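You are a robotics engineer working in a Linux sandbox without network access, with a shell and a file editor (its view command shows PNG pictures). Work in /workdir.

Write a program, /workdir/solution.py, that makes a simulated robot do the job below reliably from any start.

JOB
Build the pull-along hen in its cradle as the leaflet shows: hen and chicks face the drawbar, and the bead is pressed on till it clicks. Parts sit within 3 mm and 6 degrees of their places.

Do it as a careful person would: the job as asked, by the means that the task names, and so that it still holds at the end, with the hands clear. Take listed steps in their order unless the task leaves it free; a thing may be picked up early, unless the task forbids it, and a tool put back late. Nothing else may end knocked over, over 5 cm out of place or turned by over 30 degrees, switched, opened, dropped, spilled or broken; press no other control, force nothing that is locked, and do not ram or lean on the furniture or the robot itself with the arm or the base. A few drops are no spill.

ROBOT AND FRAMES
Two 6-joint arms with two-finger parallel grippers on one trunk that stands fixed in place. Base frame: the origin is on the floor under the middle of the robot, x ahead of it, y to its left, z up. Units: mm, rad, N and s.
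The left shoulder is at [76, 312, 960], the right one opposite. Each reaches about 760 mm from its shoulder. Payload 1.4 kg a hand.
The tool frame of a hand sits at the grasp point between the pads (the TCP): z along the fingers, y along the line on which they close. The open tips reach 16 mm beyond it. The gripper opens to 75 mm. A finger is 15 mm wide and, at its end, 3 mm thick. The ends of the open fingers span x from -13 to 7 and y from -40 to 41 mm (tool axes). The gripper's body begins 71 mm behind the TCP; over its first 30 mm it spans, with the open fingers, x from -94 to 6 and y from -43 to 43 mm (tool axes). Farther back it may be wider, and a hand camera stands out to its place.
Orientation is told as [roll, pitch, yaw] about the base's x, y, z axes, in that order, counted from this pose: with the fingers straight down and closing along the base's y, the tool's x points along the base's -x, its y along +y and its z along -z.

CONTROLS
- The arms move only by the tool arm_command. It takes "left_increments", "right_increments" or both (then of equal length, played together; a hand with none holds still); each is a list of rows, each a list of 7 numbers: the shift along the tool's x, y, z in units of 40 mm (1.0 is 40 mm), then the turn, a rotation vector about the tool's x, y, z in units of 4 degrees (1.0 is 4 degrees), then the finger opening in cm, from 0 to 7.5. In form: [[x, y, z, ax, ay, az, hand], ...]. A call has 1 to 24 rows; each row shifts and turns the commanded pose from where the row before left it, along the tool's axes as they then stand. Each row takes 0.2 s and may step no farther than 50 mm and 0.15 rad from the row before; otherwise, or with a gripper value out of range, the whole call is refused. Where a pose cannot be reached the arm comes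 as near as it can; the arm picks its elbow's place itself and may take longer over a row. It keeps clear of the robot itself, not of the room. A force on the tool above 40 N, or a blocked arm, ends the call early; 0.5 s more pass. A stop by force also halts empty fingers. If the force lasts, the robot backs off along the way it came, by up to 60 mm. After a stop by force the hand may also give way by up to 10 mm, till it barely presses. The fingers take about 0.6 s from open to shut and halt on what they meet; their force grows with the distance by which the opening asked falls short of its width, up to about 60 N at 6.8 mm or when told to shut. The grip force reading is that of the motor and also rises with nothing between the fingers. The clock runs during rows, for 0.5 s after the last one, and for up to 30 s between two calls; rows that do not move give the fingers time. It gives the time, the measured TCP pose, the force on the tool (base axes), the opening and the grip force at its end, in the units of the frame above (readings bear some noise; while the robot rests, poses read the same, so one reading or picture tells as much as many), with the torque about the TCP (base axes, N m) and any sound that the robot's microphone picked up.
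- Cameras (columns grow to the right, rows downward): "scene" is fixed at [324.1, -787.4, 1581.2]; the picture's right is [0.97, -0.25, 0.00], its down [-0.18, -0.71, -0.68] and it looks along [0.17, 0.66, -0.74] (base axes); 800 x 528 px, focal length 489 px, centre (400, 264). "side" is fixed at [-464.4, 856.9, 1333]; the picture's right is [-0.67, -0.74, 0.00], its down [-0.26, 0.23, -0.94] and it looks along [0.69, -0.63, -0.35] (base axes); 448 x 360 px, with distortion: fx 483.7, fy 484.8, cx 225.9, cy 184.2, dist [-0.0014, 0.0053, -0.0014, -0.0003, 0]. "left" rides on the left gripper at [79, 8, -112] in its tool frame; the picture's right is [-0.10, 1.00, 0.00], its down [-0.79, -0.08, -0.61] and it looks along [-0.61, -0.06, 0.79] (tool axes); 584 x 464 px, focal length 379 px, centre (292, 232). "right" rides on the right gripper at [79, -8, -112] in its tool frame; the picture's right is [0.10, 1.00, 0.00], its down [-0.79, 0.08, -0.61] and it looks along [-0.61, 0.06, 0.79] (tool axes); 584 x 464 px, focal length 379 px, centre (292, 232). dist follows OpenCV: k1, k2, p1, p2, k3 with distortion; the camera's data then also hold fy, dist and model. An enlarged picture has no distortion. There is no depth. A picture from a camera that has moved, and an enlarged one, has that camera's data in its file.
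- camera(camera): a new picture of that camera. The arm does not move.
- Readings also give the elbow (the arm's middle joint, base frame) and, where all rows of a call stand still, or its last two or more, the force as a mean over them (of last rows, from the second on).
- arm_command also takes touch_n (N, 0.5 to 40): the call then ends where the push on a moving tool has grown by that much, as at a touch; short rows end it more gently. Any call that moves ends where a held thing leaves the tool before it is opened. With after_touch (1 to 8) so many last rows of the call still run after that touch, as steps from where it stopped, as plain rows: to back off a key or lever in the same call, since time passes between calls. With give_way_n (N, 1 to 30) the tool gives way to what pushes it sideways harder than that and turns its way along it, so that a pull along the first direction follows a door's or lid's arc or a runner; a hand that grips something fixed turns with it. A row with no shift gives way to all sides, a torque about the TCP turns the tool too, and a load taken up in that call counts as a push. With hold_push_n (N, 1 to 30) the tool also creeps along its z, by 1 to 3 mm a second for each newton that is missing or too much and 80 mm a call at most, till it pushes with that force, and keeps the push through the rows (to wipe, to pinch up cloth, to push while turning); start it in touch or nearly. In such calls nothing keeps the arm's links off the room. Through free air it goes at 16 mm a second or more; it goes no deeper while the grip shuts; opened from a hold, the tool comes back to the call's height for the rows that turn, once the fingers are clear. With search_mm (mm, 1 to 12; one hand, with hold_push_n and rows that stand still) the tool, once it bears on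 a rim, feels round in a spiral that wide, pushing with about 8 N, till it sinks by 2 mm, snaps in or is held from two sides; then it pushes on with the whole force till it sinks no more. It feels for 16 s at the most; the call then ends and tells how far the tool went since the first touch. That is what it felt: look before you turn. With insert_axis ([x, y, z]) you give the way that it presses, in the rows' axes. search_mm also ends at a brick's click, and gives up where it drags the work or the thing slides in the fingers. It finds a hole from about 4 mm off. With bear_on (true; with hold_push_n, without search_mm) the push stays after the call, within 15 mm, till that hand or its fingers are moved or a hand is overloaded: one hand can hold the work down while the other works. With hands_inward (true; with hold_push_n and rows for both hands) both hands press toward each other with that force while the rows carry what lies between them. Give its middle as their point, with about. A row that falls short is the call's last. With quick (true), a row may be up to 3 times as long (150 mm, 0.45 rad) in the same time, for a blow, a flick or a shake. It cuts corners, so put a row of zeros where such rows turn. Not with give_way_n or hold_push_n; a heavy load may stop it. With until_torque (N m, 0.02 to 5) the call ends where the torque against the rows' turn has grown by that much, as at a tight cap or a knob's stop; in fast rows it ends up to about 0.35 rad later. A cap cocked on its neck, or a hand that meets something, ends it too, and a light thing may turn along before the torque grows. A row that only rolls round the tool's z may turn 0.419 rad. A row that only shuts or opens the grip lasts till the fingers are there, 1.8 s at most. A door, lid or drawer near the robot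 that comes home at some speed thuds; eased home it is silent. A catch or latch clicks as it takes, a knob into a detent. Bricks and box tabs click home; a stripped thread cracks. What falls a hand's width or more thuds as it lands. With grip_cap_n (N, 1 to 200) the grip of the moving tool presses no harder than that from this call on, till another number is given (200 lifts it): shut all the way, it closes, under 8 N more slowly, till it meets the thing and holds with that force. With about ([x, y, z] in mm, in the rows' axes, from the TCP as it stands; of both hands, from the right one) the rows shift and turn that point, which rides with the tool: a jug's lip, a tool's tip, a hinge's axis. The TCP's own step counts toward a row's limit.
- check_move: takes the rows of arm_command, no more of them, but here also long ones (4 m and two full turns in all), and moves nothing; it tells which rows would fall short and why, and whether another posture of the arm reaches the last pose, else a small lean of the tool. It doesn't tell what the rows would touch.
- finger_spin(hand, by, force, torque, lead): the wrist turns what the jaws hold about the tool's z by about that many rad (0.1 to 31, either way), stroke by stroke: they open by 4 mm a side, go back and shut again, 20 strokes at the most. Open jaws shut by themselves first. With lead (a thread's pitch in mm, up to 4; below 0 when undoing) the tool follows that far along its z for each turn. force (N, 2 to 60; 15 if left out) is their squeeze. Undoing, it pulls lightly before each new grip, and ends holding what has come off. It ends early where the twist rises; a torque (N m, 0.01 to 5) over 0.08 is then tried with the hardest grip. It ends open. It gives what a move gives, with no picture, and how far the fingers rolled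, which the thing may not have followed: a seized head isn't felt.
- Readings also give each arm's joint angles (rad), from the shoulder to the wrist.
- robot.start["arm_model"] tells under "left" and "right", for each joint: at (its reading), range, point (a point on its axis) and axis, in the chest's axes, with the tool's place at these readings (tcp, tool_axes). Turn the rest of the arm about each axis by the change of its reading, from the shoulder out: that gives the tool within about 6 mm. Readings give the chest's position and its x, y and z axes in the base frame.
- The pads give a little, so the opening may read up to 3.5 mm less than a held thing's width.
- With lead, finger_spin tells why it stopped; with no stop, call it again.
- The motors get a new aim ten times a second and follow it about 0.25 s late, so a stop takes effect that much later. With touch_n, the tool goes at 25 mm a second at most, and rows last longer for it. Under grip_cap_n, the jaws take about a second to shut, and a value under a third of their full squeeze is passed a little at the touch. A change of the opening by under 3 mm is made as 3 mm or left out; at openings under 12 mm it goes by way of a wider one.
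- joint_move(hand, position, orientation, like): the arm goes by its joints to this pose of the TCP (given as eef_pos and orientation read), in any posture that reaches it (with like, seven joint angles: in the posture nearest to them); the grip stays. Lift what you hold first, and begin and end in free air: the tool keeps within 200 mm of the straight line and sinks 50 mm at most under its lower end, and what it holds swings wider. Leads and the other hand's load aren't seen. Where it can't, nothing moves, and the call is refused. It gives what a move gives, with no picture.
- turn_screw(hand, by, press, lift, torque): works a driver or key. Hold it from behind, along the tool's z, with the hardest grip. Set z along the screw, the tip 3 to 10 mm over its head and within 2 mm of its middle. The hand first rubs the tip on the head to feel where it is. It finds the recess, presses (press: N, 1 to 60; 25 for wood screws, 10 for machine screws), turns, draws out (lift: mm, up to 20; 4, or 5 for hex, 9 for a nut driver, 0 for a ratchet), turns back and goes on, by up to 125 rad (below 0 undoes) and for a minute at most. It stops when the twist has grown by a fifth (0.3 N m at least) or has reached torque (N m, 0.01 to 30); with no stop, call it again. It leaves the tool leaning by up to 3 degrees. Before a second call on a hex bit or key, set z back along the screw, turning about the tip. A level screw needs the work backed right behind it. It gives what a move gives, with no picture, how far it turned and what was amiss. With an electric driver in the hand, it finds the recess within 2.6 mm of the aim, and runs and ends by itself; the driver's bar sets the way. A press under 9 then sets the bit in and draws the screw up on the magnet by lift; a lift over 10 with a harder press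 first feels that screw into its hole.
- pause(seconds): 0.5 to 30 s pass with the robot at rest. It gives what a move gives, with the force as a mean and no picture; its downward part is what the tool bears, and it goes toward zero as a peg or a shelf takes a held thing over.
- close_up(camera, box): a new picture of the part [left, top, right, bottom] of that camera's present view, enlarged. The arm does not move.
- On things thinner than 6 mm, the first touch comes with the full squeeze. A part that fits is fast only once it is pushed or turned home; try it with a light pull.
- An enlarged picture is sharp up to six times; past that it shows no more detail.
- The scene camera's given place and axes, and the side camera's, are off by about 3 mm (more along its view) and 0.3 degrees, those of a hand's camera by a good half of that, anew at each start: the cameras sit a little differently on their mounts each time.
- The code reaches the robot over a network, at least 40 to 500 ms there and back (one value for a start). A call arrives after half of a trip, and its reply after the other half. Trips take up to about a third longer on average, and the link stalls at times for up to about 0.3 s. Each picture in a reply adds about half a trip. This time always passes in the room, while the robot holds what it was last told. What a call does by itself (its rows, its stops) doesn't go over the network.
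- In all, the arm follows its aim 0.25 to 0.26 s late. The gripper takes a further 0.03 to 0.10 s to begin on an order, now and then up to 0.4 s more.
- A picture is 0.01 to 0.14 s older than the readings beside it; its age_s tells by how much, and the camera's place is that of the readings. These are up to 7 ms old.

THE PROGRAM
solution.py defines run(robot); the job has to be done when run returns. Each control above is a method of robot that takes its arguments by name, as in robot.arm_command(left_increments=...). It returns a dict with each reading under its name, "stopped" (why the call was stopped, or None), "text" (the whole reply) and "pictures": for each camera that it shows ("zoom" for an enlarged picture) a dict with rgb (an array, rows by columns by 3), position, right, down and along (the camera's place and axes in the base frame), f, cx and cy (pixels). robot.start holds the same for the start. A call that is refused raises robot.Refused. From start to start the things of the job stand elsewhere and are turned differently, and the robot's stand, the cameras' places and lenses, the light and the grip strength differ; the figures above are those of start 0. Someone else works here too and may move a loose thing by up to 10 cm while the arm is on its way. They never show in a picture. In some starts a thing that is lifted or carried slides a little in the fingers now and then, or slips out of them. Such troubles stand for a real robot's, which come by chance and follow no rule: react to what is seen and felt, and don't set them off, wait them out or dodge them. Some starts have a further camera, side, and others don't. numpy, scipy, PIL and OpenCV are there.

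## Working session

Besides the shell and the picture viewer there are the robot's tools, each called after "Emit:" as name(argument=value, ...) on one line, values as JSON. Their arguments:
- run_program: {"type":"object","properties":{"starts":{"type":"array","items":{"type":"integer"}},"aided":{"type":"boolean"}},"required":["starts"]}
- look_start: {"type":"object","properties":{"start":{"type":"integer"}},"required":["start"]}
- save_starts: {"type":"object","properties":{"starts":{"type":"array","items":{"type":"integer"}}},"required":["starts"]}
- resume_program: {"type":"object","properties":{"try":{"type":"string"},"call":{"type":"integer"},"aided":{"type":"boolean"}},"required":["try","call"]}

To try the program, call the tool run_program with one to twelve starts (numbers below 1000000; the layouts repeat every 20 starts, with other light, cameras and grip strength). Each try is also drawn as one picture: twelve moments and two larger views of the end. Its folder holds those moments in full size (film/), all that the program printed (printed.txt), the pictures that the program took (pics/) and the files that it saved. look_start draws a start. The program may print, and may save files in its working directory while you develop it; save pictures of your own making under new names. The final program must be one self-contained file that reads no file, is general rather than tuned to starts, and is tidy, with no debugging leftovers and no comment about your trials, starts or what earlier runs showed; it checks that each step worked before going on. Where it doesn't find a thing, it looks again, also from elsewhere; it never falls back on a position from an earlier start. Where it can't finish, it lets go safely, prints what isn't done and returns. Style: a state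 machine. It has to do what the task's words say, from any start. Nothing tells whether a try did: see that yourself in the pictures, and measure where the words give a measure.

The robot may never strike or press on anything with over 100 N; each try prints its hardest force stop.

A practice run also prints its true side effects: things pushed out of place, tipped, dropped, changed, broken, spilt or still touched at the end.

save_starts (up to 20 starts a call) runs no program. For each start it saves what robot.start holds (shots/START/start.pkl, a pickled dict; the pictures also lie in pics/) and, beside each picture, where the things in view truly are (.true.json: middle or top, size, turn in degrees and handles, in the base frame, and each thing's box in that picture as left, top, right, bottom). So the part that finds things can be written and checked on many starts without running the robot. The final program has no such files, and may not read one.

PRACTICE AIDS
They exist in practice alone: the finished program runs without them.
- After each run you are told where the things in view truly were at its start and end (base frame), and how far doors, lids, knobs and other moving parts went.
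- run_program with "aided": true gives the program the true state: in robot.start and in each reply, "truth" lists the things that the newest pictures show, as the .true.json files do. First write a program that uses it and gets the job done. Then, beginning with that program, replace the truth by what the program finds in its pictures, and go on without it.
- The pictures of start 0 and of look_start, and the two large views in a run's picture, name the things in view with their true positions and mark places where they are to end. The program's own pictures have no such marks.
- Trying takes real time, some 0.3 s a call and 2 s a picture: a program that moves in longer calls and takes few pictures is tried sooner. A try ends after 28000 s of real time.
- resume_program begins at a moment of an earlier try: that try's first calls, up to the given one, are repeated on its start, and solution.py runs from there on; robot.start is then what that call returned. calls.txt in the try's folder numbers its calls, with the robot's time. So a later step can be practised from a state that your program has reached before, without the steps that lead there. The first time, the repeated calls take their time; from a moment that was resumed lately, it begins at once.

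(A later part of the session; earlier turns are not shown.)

```bash
cd /workdir && cat src/a_math.py src/b_kin.py src/c_shape.py
```

```text
import cv2
import numpy as np
from scipy.linalg import block_diag
from scipy.spatial import cKDTree
from scipy.spatial.transform import Rotation

X, Y, Z = np.eye(3)
DEGREE = np.pi / 180


# ---------------------------------------------------------------- frames

def unit(v):
    v = np.asarray(v, float)
    return v / np.linalg.norm(v, axis=-1, keepdims=True)


def rot(vec):
    return cv2.Rodrigues(np.asarray(vec, float))[0]


def rotvec(R):
    return Rotation.from_matrix(R).as_rotvec()


def turn(axis, degrees):
    return rot(unit(axis) * degrees * DEGREE)


def frame(p=(0, 0, 0), R=None):
    T = np.eye(4)
    T[:3, 3] = p
    if R is not None:
        T[:3, :3] = R
    return T


def inv(T):
    return frame(-T[:3, :3].T @ T[:3, 3], T[:3, :3].T)


def place(T, points):
    return np.asarray(points, float) @ T[:3, :3].T + T[:3, 3]


def shifted(T, by):
    """T after a shift along the axes in which it is given."""
    return frame(by) @ T


def nudged(T, step):
    """T after a shift and a turn, both along its own axes."""
    return T @ frame(step[:3], rot(step[3:]))


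def offset(A, B):
    """The step that takes A to B, along A's axes."""
    D = inv(A) @ B
    return np.r_[D[:3, 3], rotvec(D[:3, :3])]


def apart(A, B):
    """Distance (mm) and angle (degrees) between two frames."""
    d = offset(A, B)
    return np.linalg.norm(d[:3]), np.linalg.norm(d[3:]) / DEGREE


def between(A, B, share):
    return nudged(A, offset(A, B) * share)


def yaw_of(T):
    return np.arctan2(T[1, 0] - T[0, 1], T[0, 0] + T[1, 1]) / DEGREE


def spread(mm, degrees):
    """Standard deviations of a frame's shift and turn."""
    return np.r_[np.ones(3) * mm, np.ones(3) * degrees * DEGREE]


def twists(T):
    """Turns a small step along T's own axes into a twist about the origin."""
    R = T[:3, :3]
    return np.block([[R, np.cross(T[:3, 3], R.T).T], [np.zeros((3, 3)), R]])


# ---------------------------------------------------------------- kinematics

HAND_DOWN = np.diag([-1.0, 1.0, -1.0])
UPPER_ARM, FOREARM, WRIST_LINK = 264.0, 252.24, 74.0
SHOULDER_OUT, ELBOW_ZERO = 20.0, 0.2402
TCP_FROM_WRIST = np.array([44.0, 0.0, 166.3])
JOINT_RANGE = np.array([[-2.583, 3.019], [-1.535, 2.059], [0.035, 3.054],
                        [-1.535, 1.535], [0.2, 2.94], [-2.059, 2.059]])


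def tool_axes(direction, closing):
    """Tool axes with the fingers along a direction, closing as near as may be along another."""
    z = unit(direction)
    y = unit(closing - z * (np.asarray(closing) @ z))
    return np.column_stack([np.cross(y, z), y, z])


class Chain:
    """The links of one arm: joint angles to tool pose and back."""

    def __init__(self, side, foot):
        self.sign = 1.0 if side == "left" else -1.0
        self.foot = np.asarray(foot, float)

    def joints(self, q):
        """A point on each joint's axis, the axes, and the tool's frame."""
        c, s = np.cos(q[0]), -self.sign * np.sin(q[0])
        out, across = np.array([c, s, 0.0]), np.array([-s, c, 0.0])
        pitch = q[1] + q[2] + q[3]
        upper, fore, link, fifth = (out * np.sin(a) + Z * np.cos(a) for a in
                                    (q[1], q[1] + q[2] - ELBOW_ZERO, pitch, pitch + np.pi / 2))
        shoulder = self.foot + SHOULDER_OUT * out
        elbow = shoulder + UPPER_ARM * upper
        bend = elbow + FOREARM * fore
        wrist = bend + WRIST_LINK * link
        z = link * np.sin(q[4]) - self.sign * across * np.cos(q[4])
        y = link * np.cos(q[4]) * self.sign + across * np.sin(q[4])
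        c, s = np.cos(q[5]), -self.sign * np.sin(q[5])
        R = np.column_stack([fifth * c + y * s, y * c - fifth * s, z])
        return (np.array([self.foot, shoulder, elbow, bend, wrist, wrist]),
                np.array([-self.sign * Z, across, across, across, -self.sign * fifth, -self.sign * z]),
                frame(wrist + R @ TCP_FROM_WRIST, R))

    def tool(self, q):
        return self.joints(q)[2]

    def solve(self, T):
        """Joint angles for tool poses, and the room (mm) left to the nearest limit."""
        x, y, z = T[..., :3, 0], T[..., :3, 1], T[..., :3, 2]
        wrist = T[..., :3, 3] - T[..., :3, :3] @ TCP_FROM_WRIST - self.foot
        heading = np.arctan2(wrist[..., 1], wrist[..., 0])
        c, s = np.cos(heading), np.sin(heading)
        x_out, y_out, z_out, reach = (v[..., 0] * c + v[..., 1] * s for v in (x, y, z, wrist))
        pitch = np.arctan2(z_out, z[..., 2]) % (2 * np.pi)
        r = reach - SHOULDER_OUT - WRIST_LINK * np.sin(pitch)
        h = wrist[..., 2] - WRIST_LINK * np.cos(pitch)
        span = np.hypot(r, h)
        elbow = np.arccos(np.clip((span ** 2 - UPPER_ARM ** 2 - FOREARM ** 2)
                                  / (2 * UPPER_ARM * FOREARM), -1, 1))
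        upper = np.arctan2(r, h) - np.arctan2(FOREARM * np.sin(elbow),
                                              UPPER_ARM + FOREARM * np.cos(elbow))
        roll = np.arctan2(y[..., 2] * np.sin(pitch) - y_out * np.cos(pitch),
                          x_out * np.cos(pitch) - x[..., 2] * np.sin(pitch))
        lean = np.arccos(np.clip(self.sign * (z[..., 0] * s - z[..., 1] * c), -1, 1))
        q = np.stack([-self.sign * heading, upper, elbow + ELBOW_ZERO,
                      pitch - upper - elbow - ELBOW_ZERO, lean, -self.sign * roll], -1)
        slack = np.minimum(q - JOINT_RANGE[:, 0], JOINT_RANGE[:, 1] - q)
        return q, np.minimum(UPPER_ARM + FOREARM - span, 150 * slack.min(-1))


# ---------------------------------------------------------------- shapes

PAINTS = {
    "green": (84, 120, 60), "red": (150, 38, 28), "walnut": (74, 44, 32),
    "beech": (172, 122, 74), "birch": (160, 132, 88), "board": (150, 112, 64),
    "teal": (32, 98, 84), "orange": (172, 78, 22), "blue": (42, 58, 116),
    "yellow": (170, 138, 24), "bead": (52, 88, 118), "cradle": (140, 92, 54),
    "dark": (36, 34, 34),
}
PAINT_NAMES = list(PAINTS)


def inset(outline, by):
    """An outline with every side moved to its left."""
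    along = unit(np.roll(outline, -1, 0) - outline)
    left = np.c_[-along[:, 1], along[:, 0]]
    before = np.roll(left, 1, 0)
    return outline + by * (left + before) / np.maximum(1 + (left * before).sum(1), 0.4)[:, None]


def wound(outline, sense):
    p = np.asarray(outline, float)
    area = np.sum(p[:, 0] * np.roll(p[:, 1], -1) - p[:, 1] * np.roll(p[:, 0], -1))
    return p if area * sense > 0 else p[::-1]


def oblong(x, y, width, length):
    return np.array([(-1, -1), (1, -1), (1, 1), (-1, 1)]) * [width / 2, length / 2] + [x, y]


def circle(x, y, radius, count=20):
    a = np.arange(count) * 2 * np.pi / count
    return np.c_[x + radius * np.cos(a), y + radius * np.sin(a)]


UPRIGHT = frame(R=np.column_stack([Y, Z, X]))


class Shape:
    """Painted faces of a thing, in its own frame. Plain faces only hide things."""

    def __init__(self):
        self.points, self.loops, self.paints, self.plain = [], [], [], []

    def _ring(self, outline, height, at):
        first = len(self.points)
        self.points.extend(place(at, np.c_[outline, np.full(len(outline), height)]))
        return np.arange(first, len(self.points))

    def _face(self, loops, paint, plain):
        self.loops.append(loops)
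        self.paints.append(PAINT_NAMES.index(paint))
        self.plain.append(plain)

    def _walls(self, rings, paint, plain):
        paints = [paint] * len(rings) if isinstance(paint, str) else paint
        for a, b, colour in zip(rings, rings[1:], paints):
            for i in range(len(a)):
                self._face([np.array([a[i - 1], a[i], b[i], b[i - 1]])], colour, plain)

    def slab(self, paint, outline, low, high, bevel=0.0, holes=(), at=np.eye(4), plain=False):
        """An outline drawn out along z; holes are (outline, chamfer) pairs."""
        ends = []
        for edge, cut in [(wound(outline, 1), bevel)] + [(wound(h, -1), c) for h, c in holes]:
            levels = [(edge, low), (edge, high)]
            if cut:
                small = inset(edge, cut)
                levels = [(small, low), (edge, low + cut), (edge, high - cut), (small, high)]
            rings = [self._ring(o, z, at) for o, z in levels]
            self._walls(rings, paint, plain)
            ends.append((rings[0][::-1], rings[-1]))
        for loops in zip(*ends):
            self._face(list(loops), paint, plain)
        return self

    def loft(self, paint, sections, at=np.eye(4), plain=False, tube=False):
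        """Outlines at rising heights, joined; a tube's last one joins its first."""
        rings = [self._ring(o, z, at) for o, z in sections]
        self._walls(rings + rings[:1] if tube else rings, paint, plain)
        if not tube:
            ends = (paint, paint) if isinstance(paint, str) else (paint[0], paint[-1])
            self._face([rings[0][::-1]], ends[0], plain)
            self._face([rings[-1]], ends[1], plain)
        return self

    def turned(self, paint, profile, count=20, **how):
        return self.loft(paint, [(circle(0, 0, r, count), z) for r, z in profile], **how)

    def done(self):
        self.points = np.array(self.points)
        self.paints, self.plain = np.array(self.paints), np.array(self.plain)
        rims = [self.points[loops[0]] for loops in self.loops]
        self.anchors = np.array([p.mean(0) for p in rims])
        self.normals = unit([np.cross(p - c, np.roll(p, -1, 0) - c).sum(0) + 1e-12
                             for p, c in zip(rims, self.anchors)])
        owner = {(a, b): face for face, loops in enumerate(self.loops)
                 for loop in loops for a, b in zip(loop, np.roll(loop, -1))}
        edges = np.array([(a, b, face, owner[b, a]) for (a, b), face in owner.items() if a < b])
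        self.edges, self.edge_faces = edges[:, :2], edges[:, 2:]
        self.sharp = (self.normals[edges[:, 2]] * self.normals[edges[:, 3]]).sum(1) < 0.85
        self.middle = (self.points.min(0) + self.points.max(0)) / 2
        self.radius = np.linalg.norm(self.points - self.middle, axis=1).max()
        return self
```

```bash
cd /workdir && cat src/e_vision.py
```

```text
# ---------------------------------------------------------------- seeing

NEAR = 12.0
OPPONENT = np.array([[0.45, 0.65, 0.35], [1.0, -1.0, 0.0], [0.4, 0.4, -0.8]], np.float32)


def hues(rgb):
    """Colour without brightness."""
    v = np.asarray(rgb, np.float32) + 8
    v = v / v.sum(-1, keepdims=True)
    return np.stack([v[..., 0] - v[..., 1], (v[..., 0] + v[..., 1] - 2 * v[..., 2]) * 0.58], -1)


PAINT_HUES = hues(list(PAINTS.values()))


def likeness(colour, paint):
    """How well hues match paints, 0 to 1; strength of colour counts less than its kind."""
    aim = PAINT_HUES[paint]
    strength = np.linalg.norm(aim, axis=-1) + 1e-6
    along = (colour * aim).sum(-1) / strength - strength
    across = (colour[..., 0] * aim[..., 1] - colour[..., 1] * aim[..., 0]) / strength
    return np.exp(-0.5 * ((along / (0.035 + 0.3 * strength)) ** 2
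                          + (across / (0.028 + 0.12 * strength)) ** 2))


class View:
    """A picture, with the camera's place in whatever frame the things are given in."""

    def __init__(self, picture, pose=None, balance=(1, 1, 1)):
        self.rgb = picture["rgb"].astype(np.float32) * np.asarray(balance, np.float32)
        self.height, self.width = self.rgb.shape[:2]
        self.f = picture["f"]
        self.centre = np.array([picture["cx"], picture["cy"]]) - 0.5
        self.pose = camera_pose(picture) if pose is None else pose

    def pixels(self, points):
        """Pixels of points in the camera's frame."""
        return self.centre + self.f * points[..., :2] / np.maximum(points[..., 2:], 1e-3)

    def project(self, points):
        return self.pixels(place(inv(self.pose), points))

    def on_level(self, pixels, height):
        rays = np.c_[(pixels - self.centre) / self.f, np.ones(len(pixels))] @ self.pose[:3, :3].T
        eye = self.pose[:3, 3]
        return eye + rays * ((height - eye[2]) / np.minimum(rays[:, 2], -1e-6))[:, None]

    def inside(self, pixels, margin=3):
        return np.all((pixels >= margin) & (pixels < [self.width - margin, self.height - margin]), -1)

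    def sample(self, pixels):
        flat = pixels.reshape(len(pixels), -1, 2).astype(np.float32)
        got = cv2.remap(self.rgb, flat, None, cv2.INTER_LINEAR, borderMode=cv2.BORDER_REPLICATE)
        return got.reshape(pixels.shape[:-1] + (3,))


def camera_pose(picture):
    u, _, vt = np.linalg.svd(np.column_stack([picture[k] for k in ("right", "down", "along")]))
    return frame(picture["position"], u @ vt)


def in_front(loop):
    """The part of a polygon that lies before the camera."""
    kept = []
    for a, b in zip(loop, np.roll(loop, -1, 0)):
        if a[2] >= NEAR:
            kept.append(a)
        if (a[2] >= NEAR) != (b[2] >= NEAR):
            kept.append(a + (b - a) * (NEAR - a[2]) / (b[2] - a[2]))
    return np.array(kept).reshape(-1, 3)


class Drawing:
    """What a view should show of some bodies, each a (shape, pose) pair."""

    def __init__(self, view, bodies, chosen=None, backdrop=None):
        self.view, self.bodies = view, bodies
        if backdrop is None:
            self.nearness = np.zeros((view.height, view.width), np.float32)
            self.face = np.zeros((view.height, view.width), np.int32)
            self.planes, self.owners, self.paints = [np.array([[0, 0, -1, -1e9]])], [[-1]], [[-1]]
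        else:
            self.nearness, self.face = backdrop.nearness.copy(), backdrop.face.copy()
            self.planes, self.owners, self.paints = [backdrop.planes], [backdrop.owners], [backdrop.paints]
        self.across = ((np.arange(view.width) - view.centre[0]) / view.f).astype(np.float32)
        self.down = ((np.arange(view.height) - view.centre[1]) / view.f).astype(np.float32)
        for number in range(len(bodies)) if chosen is None else chosen:
            self._draw(number, bodies[number][0], inv(view.pose) @ bodies[number][1])
        self.planes, self.owners, self.paints = map(np.concatenate, (self.planes, self.owners, self.paints))

    def _draw(self, number, shape, T):
        view = self.view
        points = place(T, shape.points)
        pixels = view.pixels(points)
        whole = points[:, 2].min() >= NEAR
        if points[:, 2].max() < NEAR or (whole and (
                np.any(pixels.max(0) < 0) or np.any(pixels.min(0) > [view.width, view.height]))):
            return
        normals = shape.normals @ T[:3, :3].T
        reach = (normals * place(T, shape.anchors)).sum(1)
        first = sum(len(planes) for planes in self.planes)
        self.planes.append(np.c_[normals, reach])
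        self.owners.append(np.full(len(reach), number))
        self.paints.append(shape.paints)
        fixed = np.round(np.clip(pixels, -1e6, 1e6) * 16).astype(np.int32)
        for face in np.nonzero(reach < -1e-6)[0]:
            loops = shape.loops[face]
            if whole or points[loops[0], 2].min() >= NEAR:
                polygons = [fixed[loop] for loop in loops]
            else:
                polygons = [np.round(view.pixels(in_front(points[loop])) * 16).astype(np.int32)
                            for loop in loops]
                polygons = [p for p in polygons if len(p)]
                if not polygons:
                    continue
            u, v, w, h = cv2.boundingRect(polygons[0])
            u0, v0 = max(u >> 4, 0), max(v >> 4, 0)
            u1, v1 = min(((u + w) >> 4) + 2, view.width), min(((v + h) >> 4) + 2, view.height)
            if u0 >= u1 or v0 >= v1:
                continue
            mask = np.zeros((v1 - v0, u1 - u0), np.uint8)
            corner = np.array([u0 << 4, v0 << 4], np.int32)
            cv2.fillPoly(mask, [p - corner for p in polygons], 1, shift=4)
            a, b, c = (normals[face] / reach[face]).tolist()
            near = a * self.across[u0:u1] + (b * self.down[v0:v1, None] + c)
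            np.minimum(near, 1 / max(points[loops[0], 2].min(), NEAR), out=near)
            box = np.s_[v0:v1, u0:u1]
            wins = (near > self.nearness[box]) & mask.view(bool)
            self.nearness[box][wins] = near[wins]
            self.face[box][wins] = first + face

    def at(self, pixels):
        """The face that lies in front at each pixel."""
        u, v = np.moveaxis(np.round(np.clip(pixels, -1, 1e5)).astype(int), -1, 0)
        return self.face[np.clip(v, 0, self.view.height - 1), np.clip(u, 0, self.view.width - 1)]

    def edges(self, number, spacing=5.0, most=700):
        """Points along the edges of one body that should be seen, as a dict of arrays."""
        view = self.view
        shape, pose = self.bodies[number]
        T = inv(view.pose) @ pose
        points = place(T, shape.points)
        facing = ((shape.normals @ T[:3, :3].T) * place(T, shape.anchors)).sum(1) < 0
        first, second = facing[shape.edge_faces].T
        chosen = np.nonzero(((first != second) | (first & second & shape.sharp))
                            & ~shape.plain[shape.edge_faces[:, 0]])[0]
        ends = points[shape.edges[chosen]]
        length = np.linalg.norm(ends[:, 1] - ends[:, 0], axis=1)
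        seen = np.linalg.norm(np.diff(view.pixels(ends), axis=1)[:, 0], axis=1)
        seen = np.minimum(seen, length * view.f / 40)
        count = np.where(seen < 2.0, 0, np.maximum(1, np.round(seen / spacing))).astype(int)
        edge = np.repeat(chosen, count)
        share = np.concatenate([(np.arange(n) + 0.5) / n for n in count if n] + [np.zeros(0)])
        a, b = points[shape.edges[edge, 0]], points[shape.edges[edge, 1]]
        p = a + (b - a) * share[:, None]
        pixel = view.pixels(p)
        tangent = unit(view.pixels(p + 1e-3 * (b - a)) - pixel + 1e-12)
        flipped = ~first[edge]
        normal = np.c_[-tangent[:, 1], tangent[:, 0]] * np.where(flipped, -1, 1)[:, None]
        paint = shape.paints[shape.edge_faces[edge, flipped.astype(int)]]
        outline = first[edge] != second[edge]
        inner, outer = pixel - 2.0 * normal, pixel + 2.0 * normal
        beyond = self.paints[self.at(outer)]
        good = (p[:, 2] > 2 * NEAR) & view.inside(pixel) & (self.owners[self.at(inner)] == number)
        for side in (-4.5, -1.5, 1.5, 4.5):
            probe = pixel + side * normal
            plane = self.planes[self.at(probe)]
            clear = (plane[:, :3] * p).sum(1) - plane[:, 3] > -0.15 - (abs(side) + 1) * p[:, 2] / view.f
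            good &= clear | ((abs(side) > 2) & (self.owners[self.at(probe)] == number))
        kept = np.nonzero(good)[0]
        kept = kept[np.linspace(0, len(kept) - 1, min(most, len(kept))).astype(int)]
        found = dict(point=place(inv(T), p), pixel=pixel, normal=normal, paint=paint, depth=p[:, 2],
                     outline=outline & (beyond != paint), edge=edge, share=share)
        return {key: value[kept] for key, value in found.items()}


def edge_scores(view, edges, reach, blur=1.0):
    """For each edge point, how much like that edge the picture is at steps across it."""
    step = 0.5 * blur
    side = int(np.ceil(reach / step)) + 8
    steps = np.arange(-side, side + 1) * step
    normal = edges["normal"]
    tangent = np.c_[normal[:, 1], -normal[:, 0]]
    line = edges["pixel"][:, None] + steps[None, :, None] * normal[:, None]
    colour = np.mean([view.sample(line + t * blur * tangent[:, None]) for t in (-1.5, 0, 1.5)], 0)
    taps = np.arange(-4, 5, dtype=np.float32)
    kernel = taps * np.exp(-taps ** 2 / (2 * 1.5 ** 2))
    slope = cv2.filter2D(colour @ OPPONENT.T, -1, kernel[None] / np.abs(kernel).sum() * 2)
    strength = np.linalg.norm(slope, axis=2)[:, 8:-8]
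    hue = hues(cv2.blur(colour, (3, 1)))
    match = likeness(hue, edges["paint"][:, None])
    inner, outer = match[:, 3:-13], match[:, 13:-3]
    contrast = strength / (colour.mean(2)[:, 8:-8] * 0.08 + 5)
    score = np.tanh(contrast) * (0.08 + inner)
    score *= np.where(edges["outline"][:, None], 0.45 + np.maximum(inner - outer, 0), 0.1 + 0.6 * outer)
    return steps[8:-8], strength, score


def edge_candidates(view, edges, reach, blur=1.0, keep=3):
    """The best few places across each edge point where an edge is seen, and their scores."""
    steps, strength, score = edge_scores(view, edges, reach + blur, blur)
    before, here, after = strength[:, :-2], strength[:, 1:-1], strength[:, 2:]
    score = score[:, 1:-1] * ((here >= before) & (here > after))
    where = steps[1:-1] + 0.25 * blur * (before - after) / np.minimum(before - 2 * here + after, -1e-6)
    best = np.argsort(-score, 1)[:, :keep]
    return np.take_along_axis(where, best, 1), np.take_along_axis(score, best, 1)


def best_shift(view, edges, reach, stride=2.0, blur=1.5):
    """The shift in the picture that lays an outline best on what is seen."""
    chosen = np.nonzero(edges["outline"])[0]
    chosen = chosen[np.linspace(0, len(chosen) - 1, min(160, len(chosen))).astype(int)]
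    steps = np.arange(-int(reach / stride), int(reach / stride) + 1) * stride
    shifts = np.stack(np.meshgrid(steps, steps), -1).reshape(-1, 2)
    shifts = shifts[np.linalg.norm(shifts, axis=1) <= reach]
    at = edges["pixel"][chosen, None] + shifts
    across = max(2.0, stride) * edges["normal"][chosen, None]
    inner, outer = view.sample(at - across), view.sample(at + across)
    paint = edges["paint"][chosen, None]
    contrast = np.linalg.norm((inner - outer) @ OPPONENT.T, axis=2) / (inner.mean(2) * 0.15 + 10)
    within, without = likeness(hues(inner), paint), likeness(hues(outer), paint)
    score = np.tanh(contrast) * (0.08 + within) * (0.45 + np.maximum(within - without, 0))
    total = score.mean(0) * (1 - 0.2 * (shifts ** 2).sum(1) / reach ** 2)
    return shifts[total.argmax()]


def motion_rows(view, T, edges):
    """How each edge point moves across its edge (px) with a small step of the body's frame T."""
    C = inv(view.pose) @ T
    p = place(C, edges["point"])
    pull = np.c_[edges["normal"], -(edges["normal"] * p[:, :2]).sum(1) / p[:, 2]] * view.f / p[:, 2:]
    pull = pull @ C[:3, :3]
    return np.c_[pull, np.cross(edges["point"], pull)]


def match(where, score, moved, width):
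    """Each edge point's miss (px) to its likeliest candidate, and that match's weight."""
    miss = where - moved[:, None]
    merit = score / (1 + (miss / width) ** 2) ** 2
    best = merit.argmax(1)[:, None]
    return np.take_along_axis(miss, best, 1)[:, 0], np.take_along_axis(merit, best, 1)[:, 0]


class Fit:
    """Lays some bodies, which move as one, on the edges seen in a view.

    pivot is a frame that moves with them, and covariance tells how far it may be off along its
    own axes. The result is pose, where the pivot is seen; information and pull are what the
    picture alone says about it; support is the share of the outline that was found.
    """

    def __init__(self, view, bodies, movers, pivot, covariance):
        self.view, self.bodies, self.movers = view, bodies, list(movers)
        self.prior = np.linalg.inv(covariance)
        self.start = self.pose = pivot
        self.information, self.pull = np.zeros((6, 6)), np.zeros(6)
        self.expected, self.count, self.support = 0, 0, 0.0
        self.backdrop = Drawing(view, bodies, set(range(len(bodies))) - set(self.movers))
        edges = self._edges()
        self.expected = int(edges["outline"].sum())
        if self.expected < 6:
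            return
        rows = motion_rows(view, pivot, edges)
        doubt = np.sqrt(np.percentile(((rows @ covariance) * rows).sum(1), 80))
        if doubt > 4:
            self._jump(edges, rows, min(3 * doubt, 90))
        stages = [(12, 1.5, 3.5)] * (1 + (doubt > 12)) + [(6, 1.2, 2.0), (3, 1.0, 0.8)]
        for reach, blur, width in stages:
            if doubt > reach / 6 or reach < 10:
                self._refine(edges if self.pose is pivot else self._edges(), reach, blur, width)

    def _edges(self):
        motion = self.pose @ inv(self.start)
        bodies = [(shape, motion @ T if i in self.movers else T)
                  for i, (shape, T) in enumerate(self.bodies)]
        drawing = Drawing(self.view, bodies, self.movers, self.backdrop)
        parts = [drawing.edges(i) for i in self.movers]
        for i, edges in zip(self.movers, parts):
            edges["point"] = place(inv(self.pose) @ bodies[i][1], edges["point"])
        return {key: np.concatenate([p[key] for p in parts]) for key in parts[0]}

    def _step(self, information, pull):
        return np.linalg.solve(information + self.prior, pull + self.prior @ offset(self.pose, self.start))

    def _jump(self, edges, rows, reach):
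        shift = best_shift(self.view, edges, reach, max(2.0, reach / 18))
        weight = 2.0 / len(rows)
        self.pose = nudged(self.pose, self._step(weight * rows.T @ rows,
                                                 weight * rows.T @ (edges["normal"] @ shift)))

    def _refine(self, edges, reach, blur, width):
        if width > 3:
            edges = {key: value[edges["outline"]] for key, value in edges.items()}
        if edges["outline"].sum() < 4:
            self.count, self.support = 0, 0.0
            return
        where, score = edge_candidates(self.view, edges, reach, blur)
        rows = motion_rows(self.view, self.pose, edges)
        # A whole outline may seem a little too wide or too narrow; that tells nothing of its distance.
        swell = edges["outline"] * np.hypot(0.3, 0.08 * self.view.f / edges["depth"])
        moved = np.zeros(len(rows))
        for blur_of_match in np.geomspace(0.7 * reach, width, 7):
            miss, merit = match(where, score, moved, blur_of_match)
            weight = 0.5 * merit / (0.5 * blur_of_match + 0.4) ** 2
            seen = miss + moved
            link, size = rows.T @ (weight * swell), 1 + weight @ swell ** 2
            information = rows.T @ (rows * weight[:, None]) - np.outer(link, link) / size
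            pull = rows.T @ (weight * seen) - link * (weight @ (swell * seen)) / size
            step = self._step(information, pull)
            moved = rows @ step
            moved += swell * (weight @ (swell * (seen - moved))) / size
        self.information = information
        self.pull = pull + information @ offset(self.start, self.pose)
        self.pose = nudged(self.pose, step)
        hit = match(where, score, moved, 2.0)[1] > 0.12
        self.count = int((hit & edges["outline"]).sum())
        self.support = self.count / edges["outline"].sum()
```

```bash
cd /workdir && cat src/f_belief.py src/g_arm.py src/h_cell.py
```

```text
# ---------------------------------------------------------------- estimating

class Belief:
    """One Kalman filter over the errors of the arms, the cameras and the things."""

    def __init__(self):
        self.x, self.P = np.zeros(0), np.zeros((0, 0))

    def add(self, sigma):
        self.x = np.r_[self.x, np.zeros(len(sigma))]
        self.P = block_diag(self.P, np.diag(sigma ** 2))
        return np.arange(len(self.x) - len(sigma), len(self.x))

    def fade(self, index, keep, sigma):
        """Keeps a share of what is known of some errors, and adds new doubt."""
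        keep = np.ones(len(index)) * keep
        self.x[index] *= keep
        self.P[index] *= keep[:, None]
        self.P[:, index] *= keep
        self.P[index, index] += sigma ** 2

    def restate(self, index, rows):
        """Lets some errors stand for a sum of others from now on."""
        change = np.eye(len(self.x))
        change[index] = rows
        self.P = change @ self.P @ change.T
        self.x[index] = 0

    def learn(self, rows, information, pull, floor):
        """Takes in a measurement of rows @ x that is never better than floor."""
        damping = np.linalg.inv(np.eye(len(rows)) + information * floor ** 2)
        information, pull = damping @ information, damping @ pull
        across = self.P @ rows.T
        gain = across @ np.linalg.inv(np.eye(len(rows)) + information @ rows @ across)
        self.x += gain @ pull
        self.P -= gain @ information @ across.T
        self.P = (self.P + self.P.T) / 2


class Node:
    """A frame that rides on another, or on the floor, at a roughly known place."""

    def __init__(self, belief, parent, base, sigma):
        self.belief, self.parent, self.base = belief, parent, base
        self.index = belief.add(sigma)

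    def put(self, parent, base, sigma):
        self.parent, self.base = parent, base
        self.belief.fade(self.index, 0, sigma)

    def loosen(self, sigma):
        self.belief.fade(self.index, 1, sigma)

    def pass_to(self, parent):
        """Rides on another frame from now on, where it is."""
        pose = self.pose
        self.belief.restate(self.index, relative_rows(self, parent, pose))
        self.parent, self.base = parent, pose if parent is None else inv(parent.pose) @ pose

    @property
    def local(self):
        return nudged(self.base, self.belief.x[self.index])

    @property
    def pose(self):
        return self.local if self.parent is None else self.parent.pose @ self.local

    def rows(self):
        """How the frame's twist follows the errors."""
        rows = np.zeros((6, len(self.belief.x))) if self.parent is None else self.parent.rows()
        rows[:, self.index] += twists(self.pose)
        return rows


def relative_rows(node, other, at):
    """How a frame on one node moves against another node with the errors, along its own axes."""
    return twists(inv(at)) @ (node.rows() - (0 if other is None else other.rows()))


def doubt_between(node, other, at):
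    rows = relative_rows(node, other, at)
    return rows @ node.belief.P @ rows.T


# ---------------------------------------------------------------- moving

ARM_FOOT = np.array([60.0, 300.0, 0.0])
MID_POSTURE = np.array([0.3, 0.7, 1.2, 0.9, 1.57, 0.0])
JOINT_ZERO_SIGMA = np.array([1.0, 1.0, 1.0, 2.5, 2.5, 3.0]) * DEGREE
JOINT_WANDER = np.array([0.04, 0.03, 0.03, 0.05, 0.07, 0.06]) * DEGREE
JOINT_SAG = np.array([0.0, 1.05, 0.5, -0.5, 0.0, 0.0]) * DEGREE
JOINT_PLAY = 0.125 * DEGREE
FOOT_TILT, WRIST_SAG = -1.75 * DEGREE, 0.85 * DEGREE
ROW_UNITS = np.array([40, 40, 40, 4 * DEGREE, 4 * DEGREE, 4 * DEGREE])
WIDE_OPEN = 75.0


class Arm:
    """One arm. Its poses are where the tool truly is: the readings, less the errors learnt so far."""

    def __init__(self, robot, belief, side):
        self.robot, self.belief, self.side = robot, belief, side
        foot = robot.start["chest position"] + ARM_FOOT * [1, 1 if side == "left" else -1, 1]
        self.chain = Chain(side, np.round(foot))
        self.index = belief.add(np.r_[JOINT_WANDER, JOINT_ZERO_SIGMA, np.full(12, 0.35 * DEGREE),
                                      spread(4, 0.3), spread(1.5, 0.25), spread(1.5, 0.25)])
        self.q, self.play, self.aim = None, 0.0, None
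        self.note(robot.start)
        self.opening = self.gap

    def note(self, reply):
        axes = Rotation.from_euler("xyz", reply[self.side + "_orientation"]).as_matrix() @ HAND_DOWN
        self.read = frame(reply[self.side + "_eef_pos"], axes)
        self.gap = reply[self.side + "_finger_gap"]
        q = self.chain.solve(self.read)[0]
        if self.q is not None:
            self.play = np.clip(self.play + q[0] - self.q[0], -JOINT_PLAY, JOINT_PLAY)
            keep = np.exp(-np.abs(q - self.q).max() / 0.15)
            self.belief.fade(self.index[:6], keep, JOINT_WANDER * np.sqrt(1 - keep ** 2))
        self.q = q

    def _model(self, q, play):
        """The true tool frame as seen from the read one, and its twist for each error."""
        x = self.belief.x[self.index]
        _, axes, read = self.chain.joints(q)
        waves = np.array([np.ones(6), np.ones(6), np.sin(q) - np.sin(MID_POSTURE),
                          np.cos(q) - np.cos(MID_POSTURE)])
        bent = q + JOINT_SAG + (x[:24].reshape(4, 6) * waves).sum(0)
        bent[0] -= play
        bent[4] += WRIST_SAG * (read[1, 2] * -axes[4, 0] + read[0, 2] * axes[4, 1])
        points, axes, T = self.chain.joints(bent)
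        screws = np.c_[np.cross(points, axes), axes].T
        mounts = [frame(points[0])] + [frame(points[k], tool_axes(points[k] - points[k - 1], axes[1]))
                                       for k in (2, 4)]
        columns = np.hstack([screws * wave for wave in waves] + [twists(M) for M in mounts])
        twist = columns[:, 24:] @ x[24:] + columns[:, 28] * FOOT_TILT
        true = frame(T[:3, 3] + twist[:3] + np.cross(twist[3:], T[:3, 3]), rot(twist[3:]) @ T[:3, :3])
        return inv(read) @ true, columns

    @property
    def pose(self):
        return self.read @ self._model(self.q, self.play)[0]

    def rows(self):
        rows = np.zeros((6, len(self.belief.x)))
        rows[:, self.index] = self._model(self.q, self.play)[1]
        return rows

    def pose_at(self, q):
        return self.chain.tool(q) @ self._model(q, 0.0)[0]

    def reading_for(self, T, play=0.0, rounds=3):
        read = T
        for _ in range(rounds):
            read = T @ inv(self._model(self.chain.solve(read)[0], play)[0])
        return read

    def solve(self, T):
        """Joint readings for a true pose, and the room left to the arm's limits."""
        return self.chain.solve(self.reading_for(T, rounds=2))

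    def _send(self, rows, **options):
        reply = self.robot.arm_command(**{self.side + "_increments": rows}, **options)
        self.note(reply)
        self.said = reply["text"]
        return reply["stopped"]

    def drive(self, readings, pace=30.0, pressing=False, **options):
        """Moves through poses given as readings. Returns why it was stopped, if it was.

        While pressing, the next move starts from the pose that was asked for, not the one reached.
        """
        here, rows = self.read if self.aim is None else self.aim, []
        for goal in readings:
            distance, angle = apart(here, goal)
            count = int(max(1, np.ceil(max(distance / pace, angle / min(8.0, pace / 4)))))
            way = [between(here, goal, k / count) for k in range(count + 1)]
            rows += [[*(offset(a, b) / ROW_UNITS), self.opening / 10] for a, b in zip(way, way[1:])]
            here = goal
        stopped = None
        for first in range(0, len(rows), 24):
            stopped = stopped or self._send(rows[first:first + 24], **options)
        self.aim = here if pressing and not stopped else None
        return stopped

    def go(self, *poses, **how):
        """Moves in straight lines, taking up the play of the first joint where it turns back."""
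        readings, play = [], self.play
        heading = self.q[0] - play
        for T in poses:
            wanted = self.solve(T)[0][0]
            if abs(wanted - heading) > 0.35 * JOINT_PLAY:
                play, heading = JOINT_PLAY * np.sign(wanted - heading), wanted
            readings.append(self.reading_for(T, play))
        return self.drive(readings, **how)

    def miss(self, T, point=(0, 0, 0)):
        """How far a point on the tool is from where it would be at T, and the turn left."""
        pose = self.pose
        return place(pose, point) - place(T, point), apart(pose, T)[1]

    def settle(self, T, point=(0, 0, 0), within=0.6, tries=5, pace=15.0):
        """Goes to a pose, and again as long as friction leaves the tool off it."""
        for _ in range(tries):
            off, angle = self.miss(T, point)
            if np.linalg.norm(off) < within and angle < 1.2 * within:
                return True
            if self.go(T, pace=pace):
                return False
        return np.linalg.norm(self.miss(T, point)[0]) < 3 * within

    def relax(self):
        """Stops pressing."""
        if self.aim is not None:
            self.drive([self.read])

    def spread_to(self, opening):
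        self.opening = float(np.clip(opening, 0, WIDE_OPEN))
        self._send([[0, 0, 0, 0, 0, 0, self.opening / 10]], grip_cap_n=200)

    def shut(self, force):
        self.opening = 0.0
        self._send([[0, 0, 0, 0, 0, 0, 0]], grip_cap_n=force)
        self._send([[0, 0, 0, 0, 0, 0, 0]] * 2)


# ---------------------------------------------------------------- the cell

TABLE = 740.0
PICTURE_FLOOR = spread(0.12, 0.05)


class Thing(Node):
    """A part or a fixture, with its shape."""

    def __init__(self, belief, kind, parent, base, sigma):
        super().__init__(belief, parent, base, sigma)
        self.kind, self.shape = kind, SHAPES[kind]
        self.known = True


class Camera(Node):
    def __init__(self, belief, name, picture, arm=None):
        if arm is None:
            super().__init__(belief, None, camera_pose(picture), spread([3, 3, 6], 0.3))
        else:
            super().__init__(belief, arm, inv(arm.read) @ camera_pose(picture), spread(2, 0.2))
        self.name, self.balance = name, None
        self.lens = View(picture)

    def view(self, picture):
        if self.balance is None:
            self.balance = white_balance(View(picture, self.pose))
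        return View(picture, self.pose, (1, 1, 1) if self.balance is None else self.balance)


def white_balance(view):
    """Gains that make the table grey, or None if too little of it is seen."""
    spots = np.array([(x, y, TABLE) for x in range(350, 760, 10) for y in range(-600, 450, 10)])
    pixels = view.project(spots)
    pixels = pixels[view.inside(pixels)]
    if len(pixels) < 200:
        return None
    colours = view.sample(pixels[:, None])[:, 0]
    colours = colours[(np.linalg.norm(hues(colours), axis=1) < 0.13)
                      & (colours.mean(1) > 0.6 * np.percentile(colours.mean(1), 80))]
    if len(colours) < 100:
        return None
    grey = np.median(colours, 0)
    return grey.mean() / grey * [1.03, 1.0, 0.97]


class Cell:
    """The robot, the things on the table, and what is known of them."""

    def __init__(self, robot):
        self.robot, self.belief = robot, Belief()
        self.arms = {side: Arm(robot, self.belief, side) for side in ("left", "right")}
        self.cameras = {name: Camera(self.belief, name, picture, self.arms.get(name))
                        for name, picture in robot.start["pictures"].items()}
        self.things = []

    def add(self, kind, parent, base, sigma):
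        self.things.append(Thing(self.belief, kind, parent, base, sigma))
        return self.things[-1]

    def riding_on(self, node):
        """A thing and all that it carries."""
        return [node] + [t for child in self.things if child.parent is node for t in self.riding_on(child)]

    def bodies(self):
        """Everything that can be seen, by its owner."""
        owned = [(thing, thing.shape, thing.pose) for thing in self.things if thing.known]
        for arm in self.arms.values():
            owned += [(arm, shape, pose) for shape, pose in arm_bodies(arm)]
        return [owner for owner, _, _ in owned], [(shape, pose) for _, shape, pose in owned]

    def snap(self, name, around=None):
        """A new picture; enlarged to the given points, if there are any."""
        camera = self.cameras[name]
        if around is None:
            return camera, camera.view(self.robot.camera(camera=name)["pictures"][name])
        lens = camera.lens
        size = np.array([lens.width, lens.height])
        pixels = lens.pixels(place(inv(camera.pose), around))
        half = size / 2 * np.clip(1.15 * (np.ptp(pixels, axis=0) / size).max(), 1 / 6, 1)
        middle = np.clip((pixels.min(0) + pixels.max(0)) / 2, half, size - half)
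        box = [int(round(v)) for v in (*(middle - half), *(middle + half))]
        return camera, camera.view(self.robot.close_up(camera=name, box=box)["pictures"]["zoom"])

    def fit(self, shot, node, group=None, slack=spread(0.3, 0.2)):
        """Looks for a node's things near where they should be."""
        camera, view = shot
        view.pose = camera.pose
        owners, bodies = self.bodies()
        group = [node] if group is None else group
        movers = [i for i, owner in enumerate(owners) if owner in group]
        pivot = node.pose
        return Fit(view, bodies, movers, pivot, 1.5 * doubt_between(node, camera, pivot) + np.diag(slack ** 2))

    def measure(self, shot, node, group=None, support=0.7, count=15):
        """Fits a node's things in a picture and learns from it. Tells whether they were seen."""
        fit = self.fit(shot, node, group)
        if fit.support < support or fit.count < count:
            return False
        rows = relative_rows(node, shot[0], fit.start)
        self.belief.learn(rows, fit.information, fit.pull, PICTURE_FLOOR)
        return True
```

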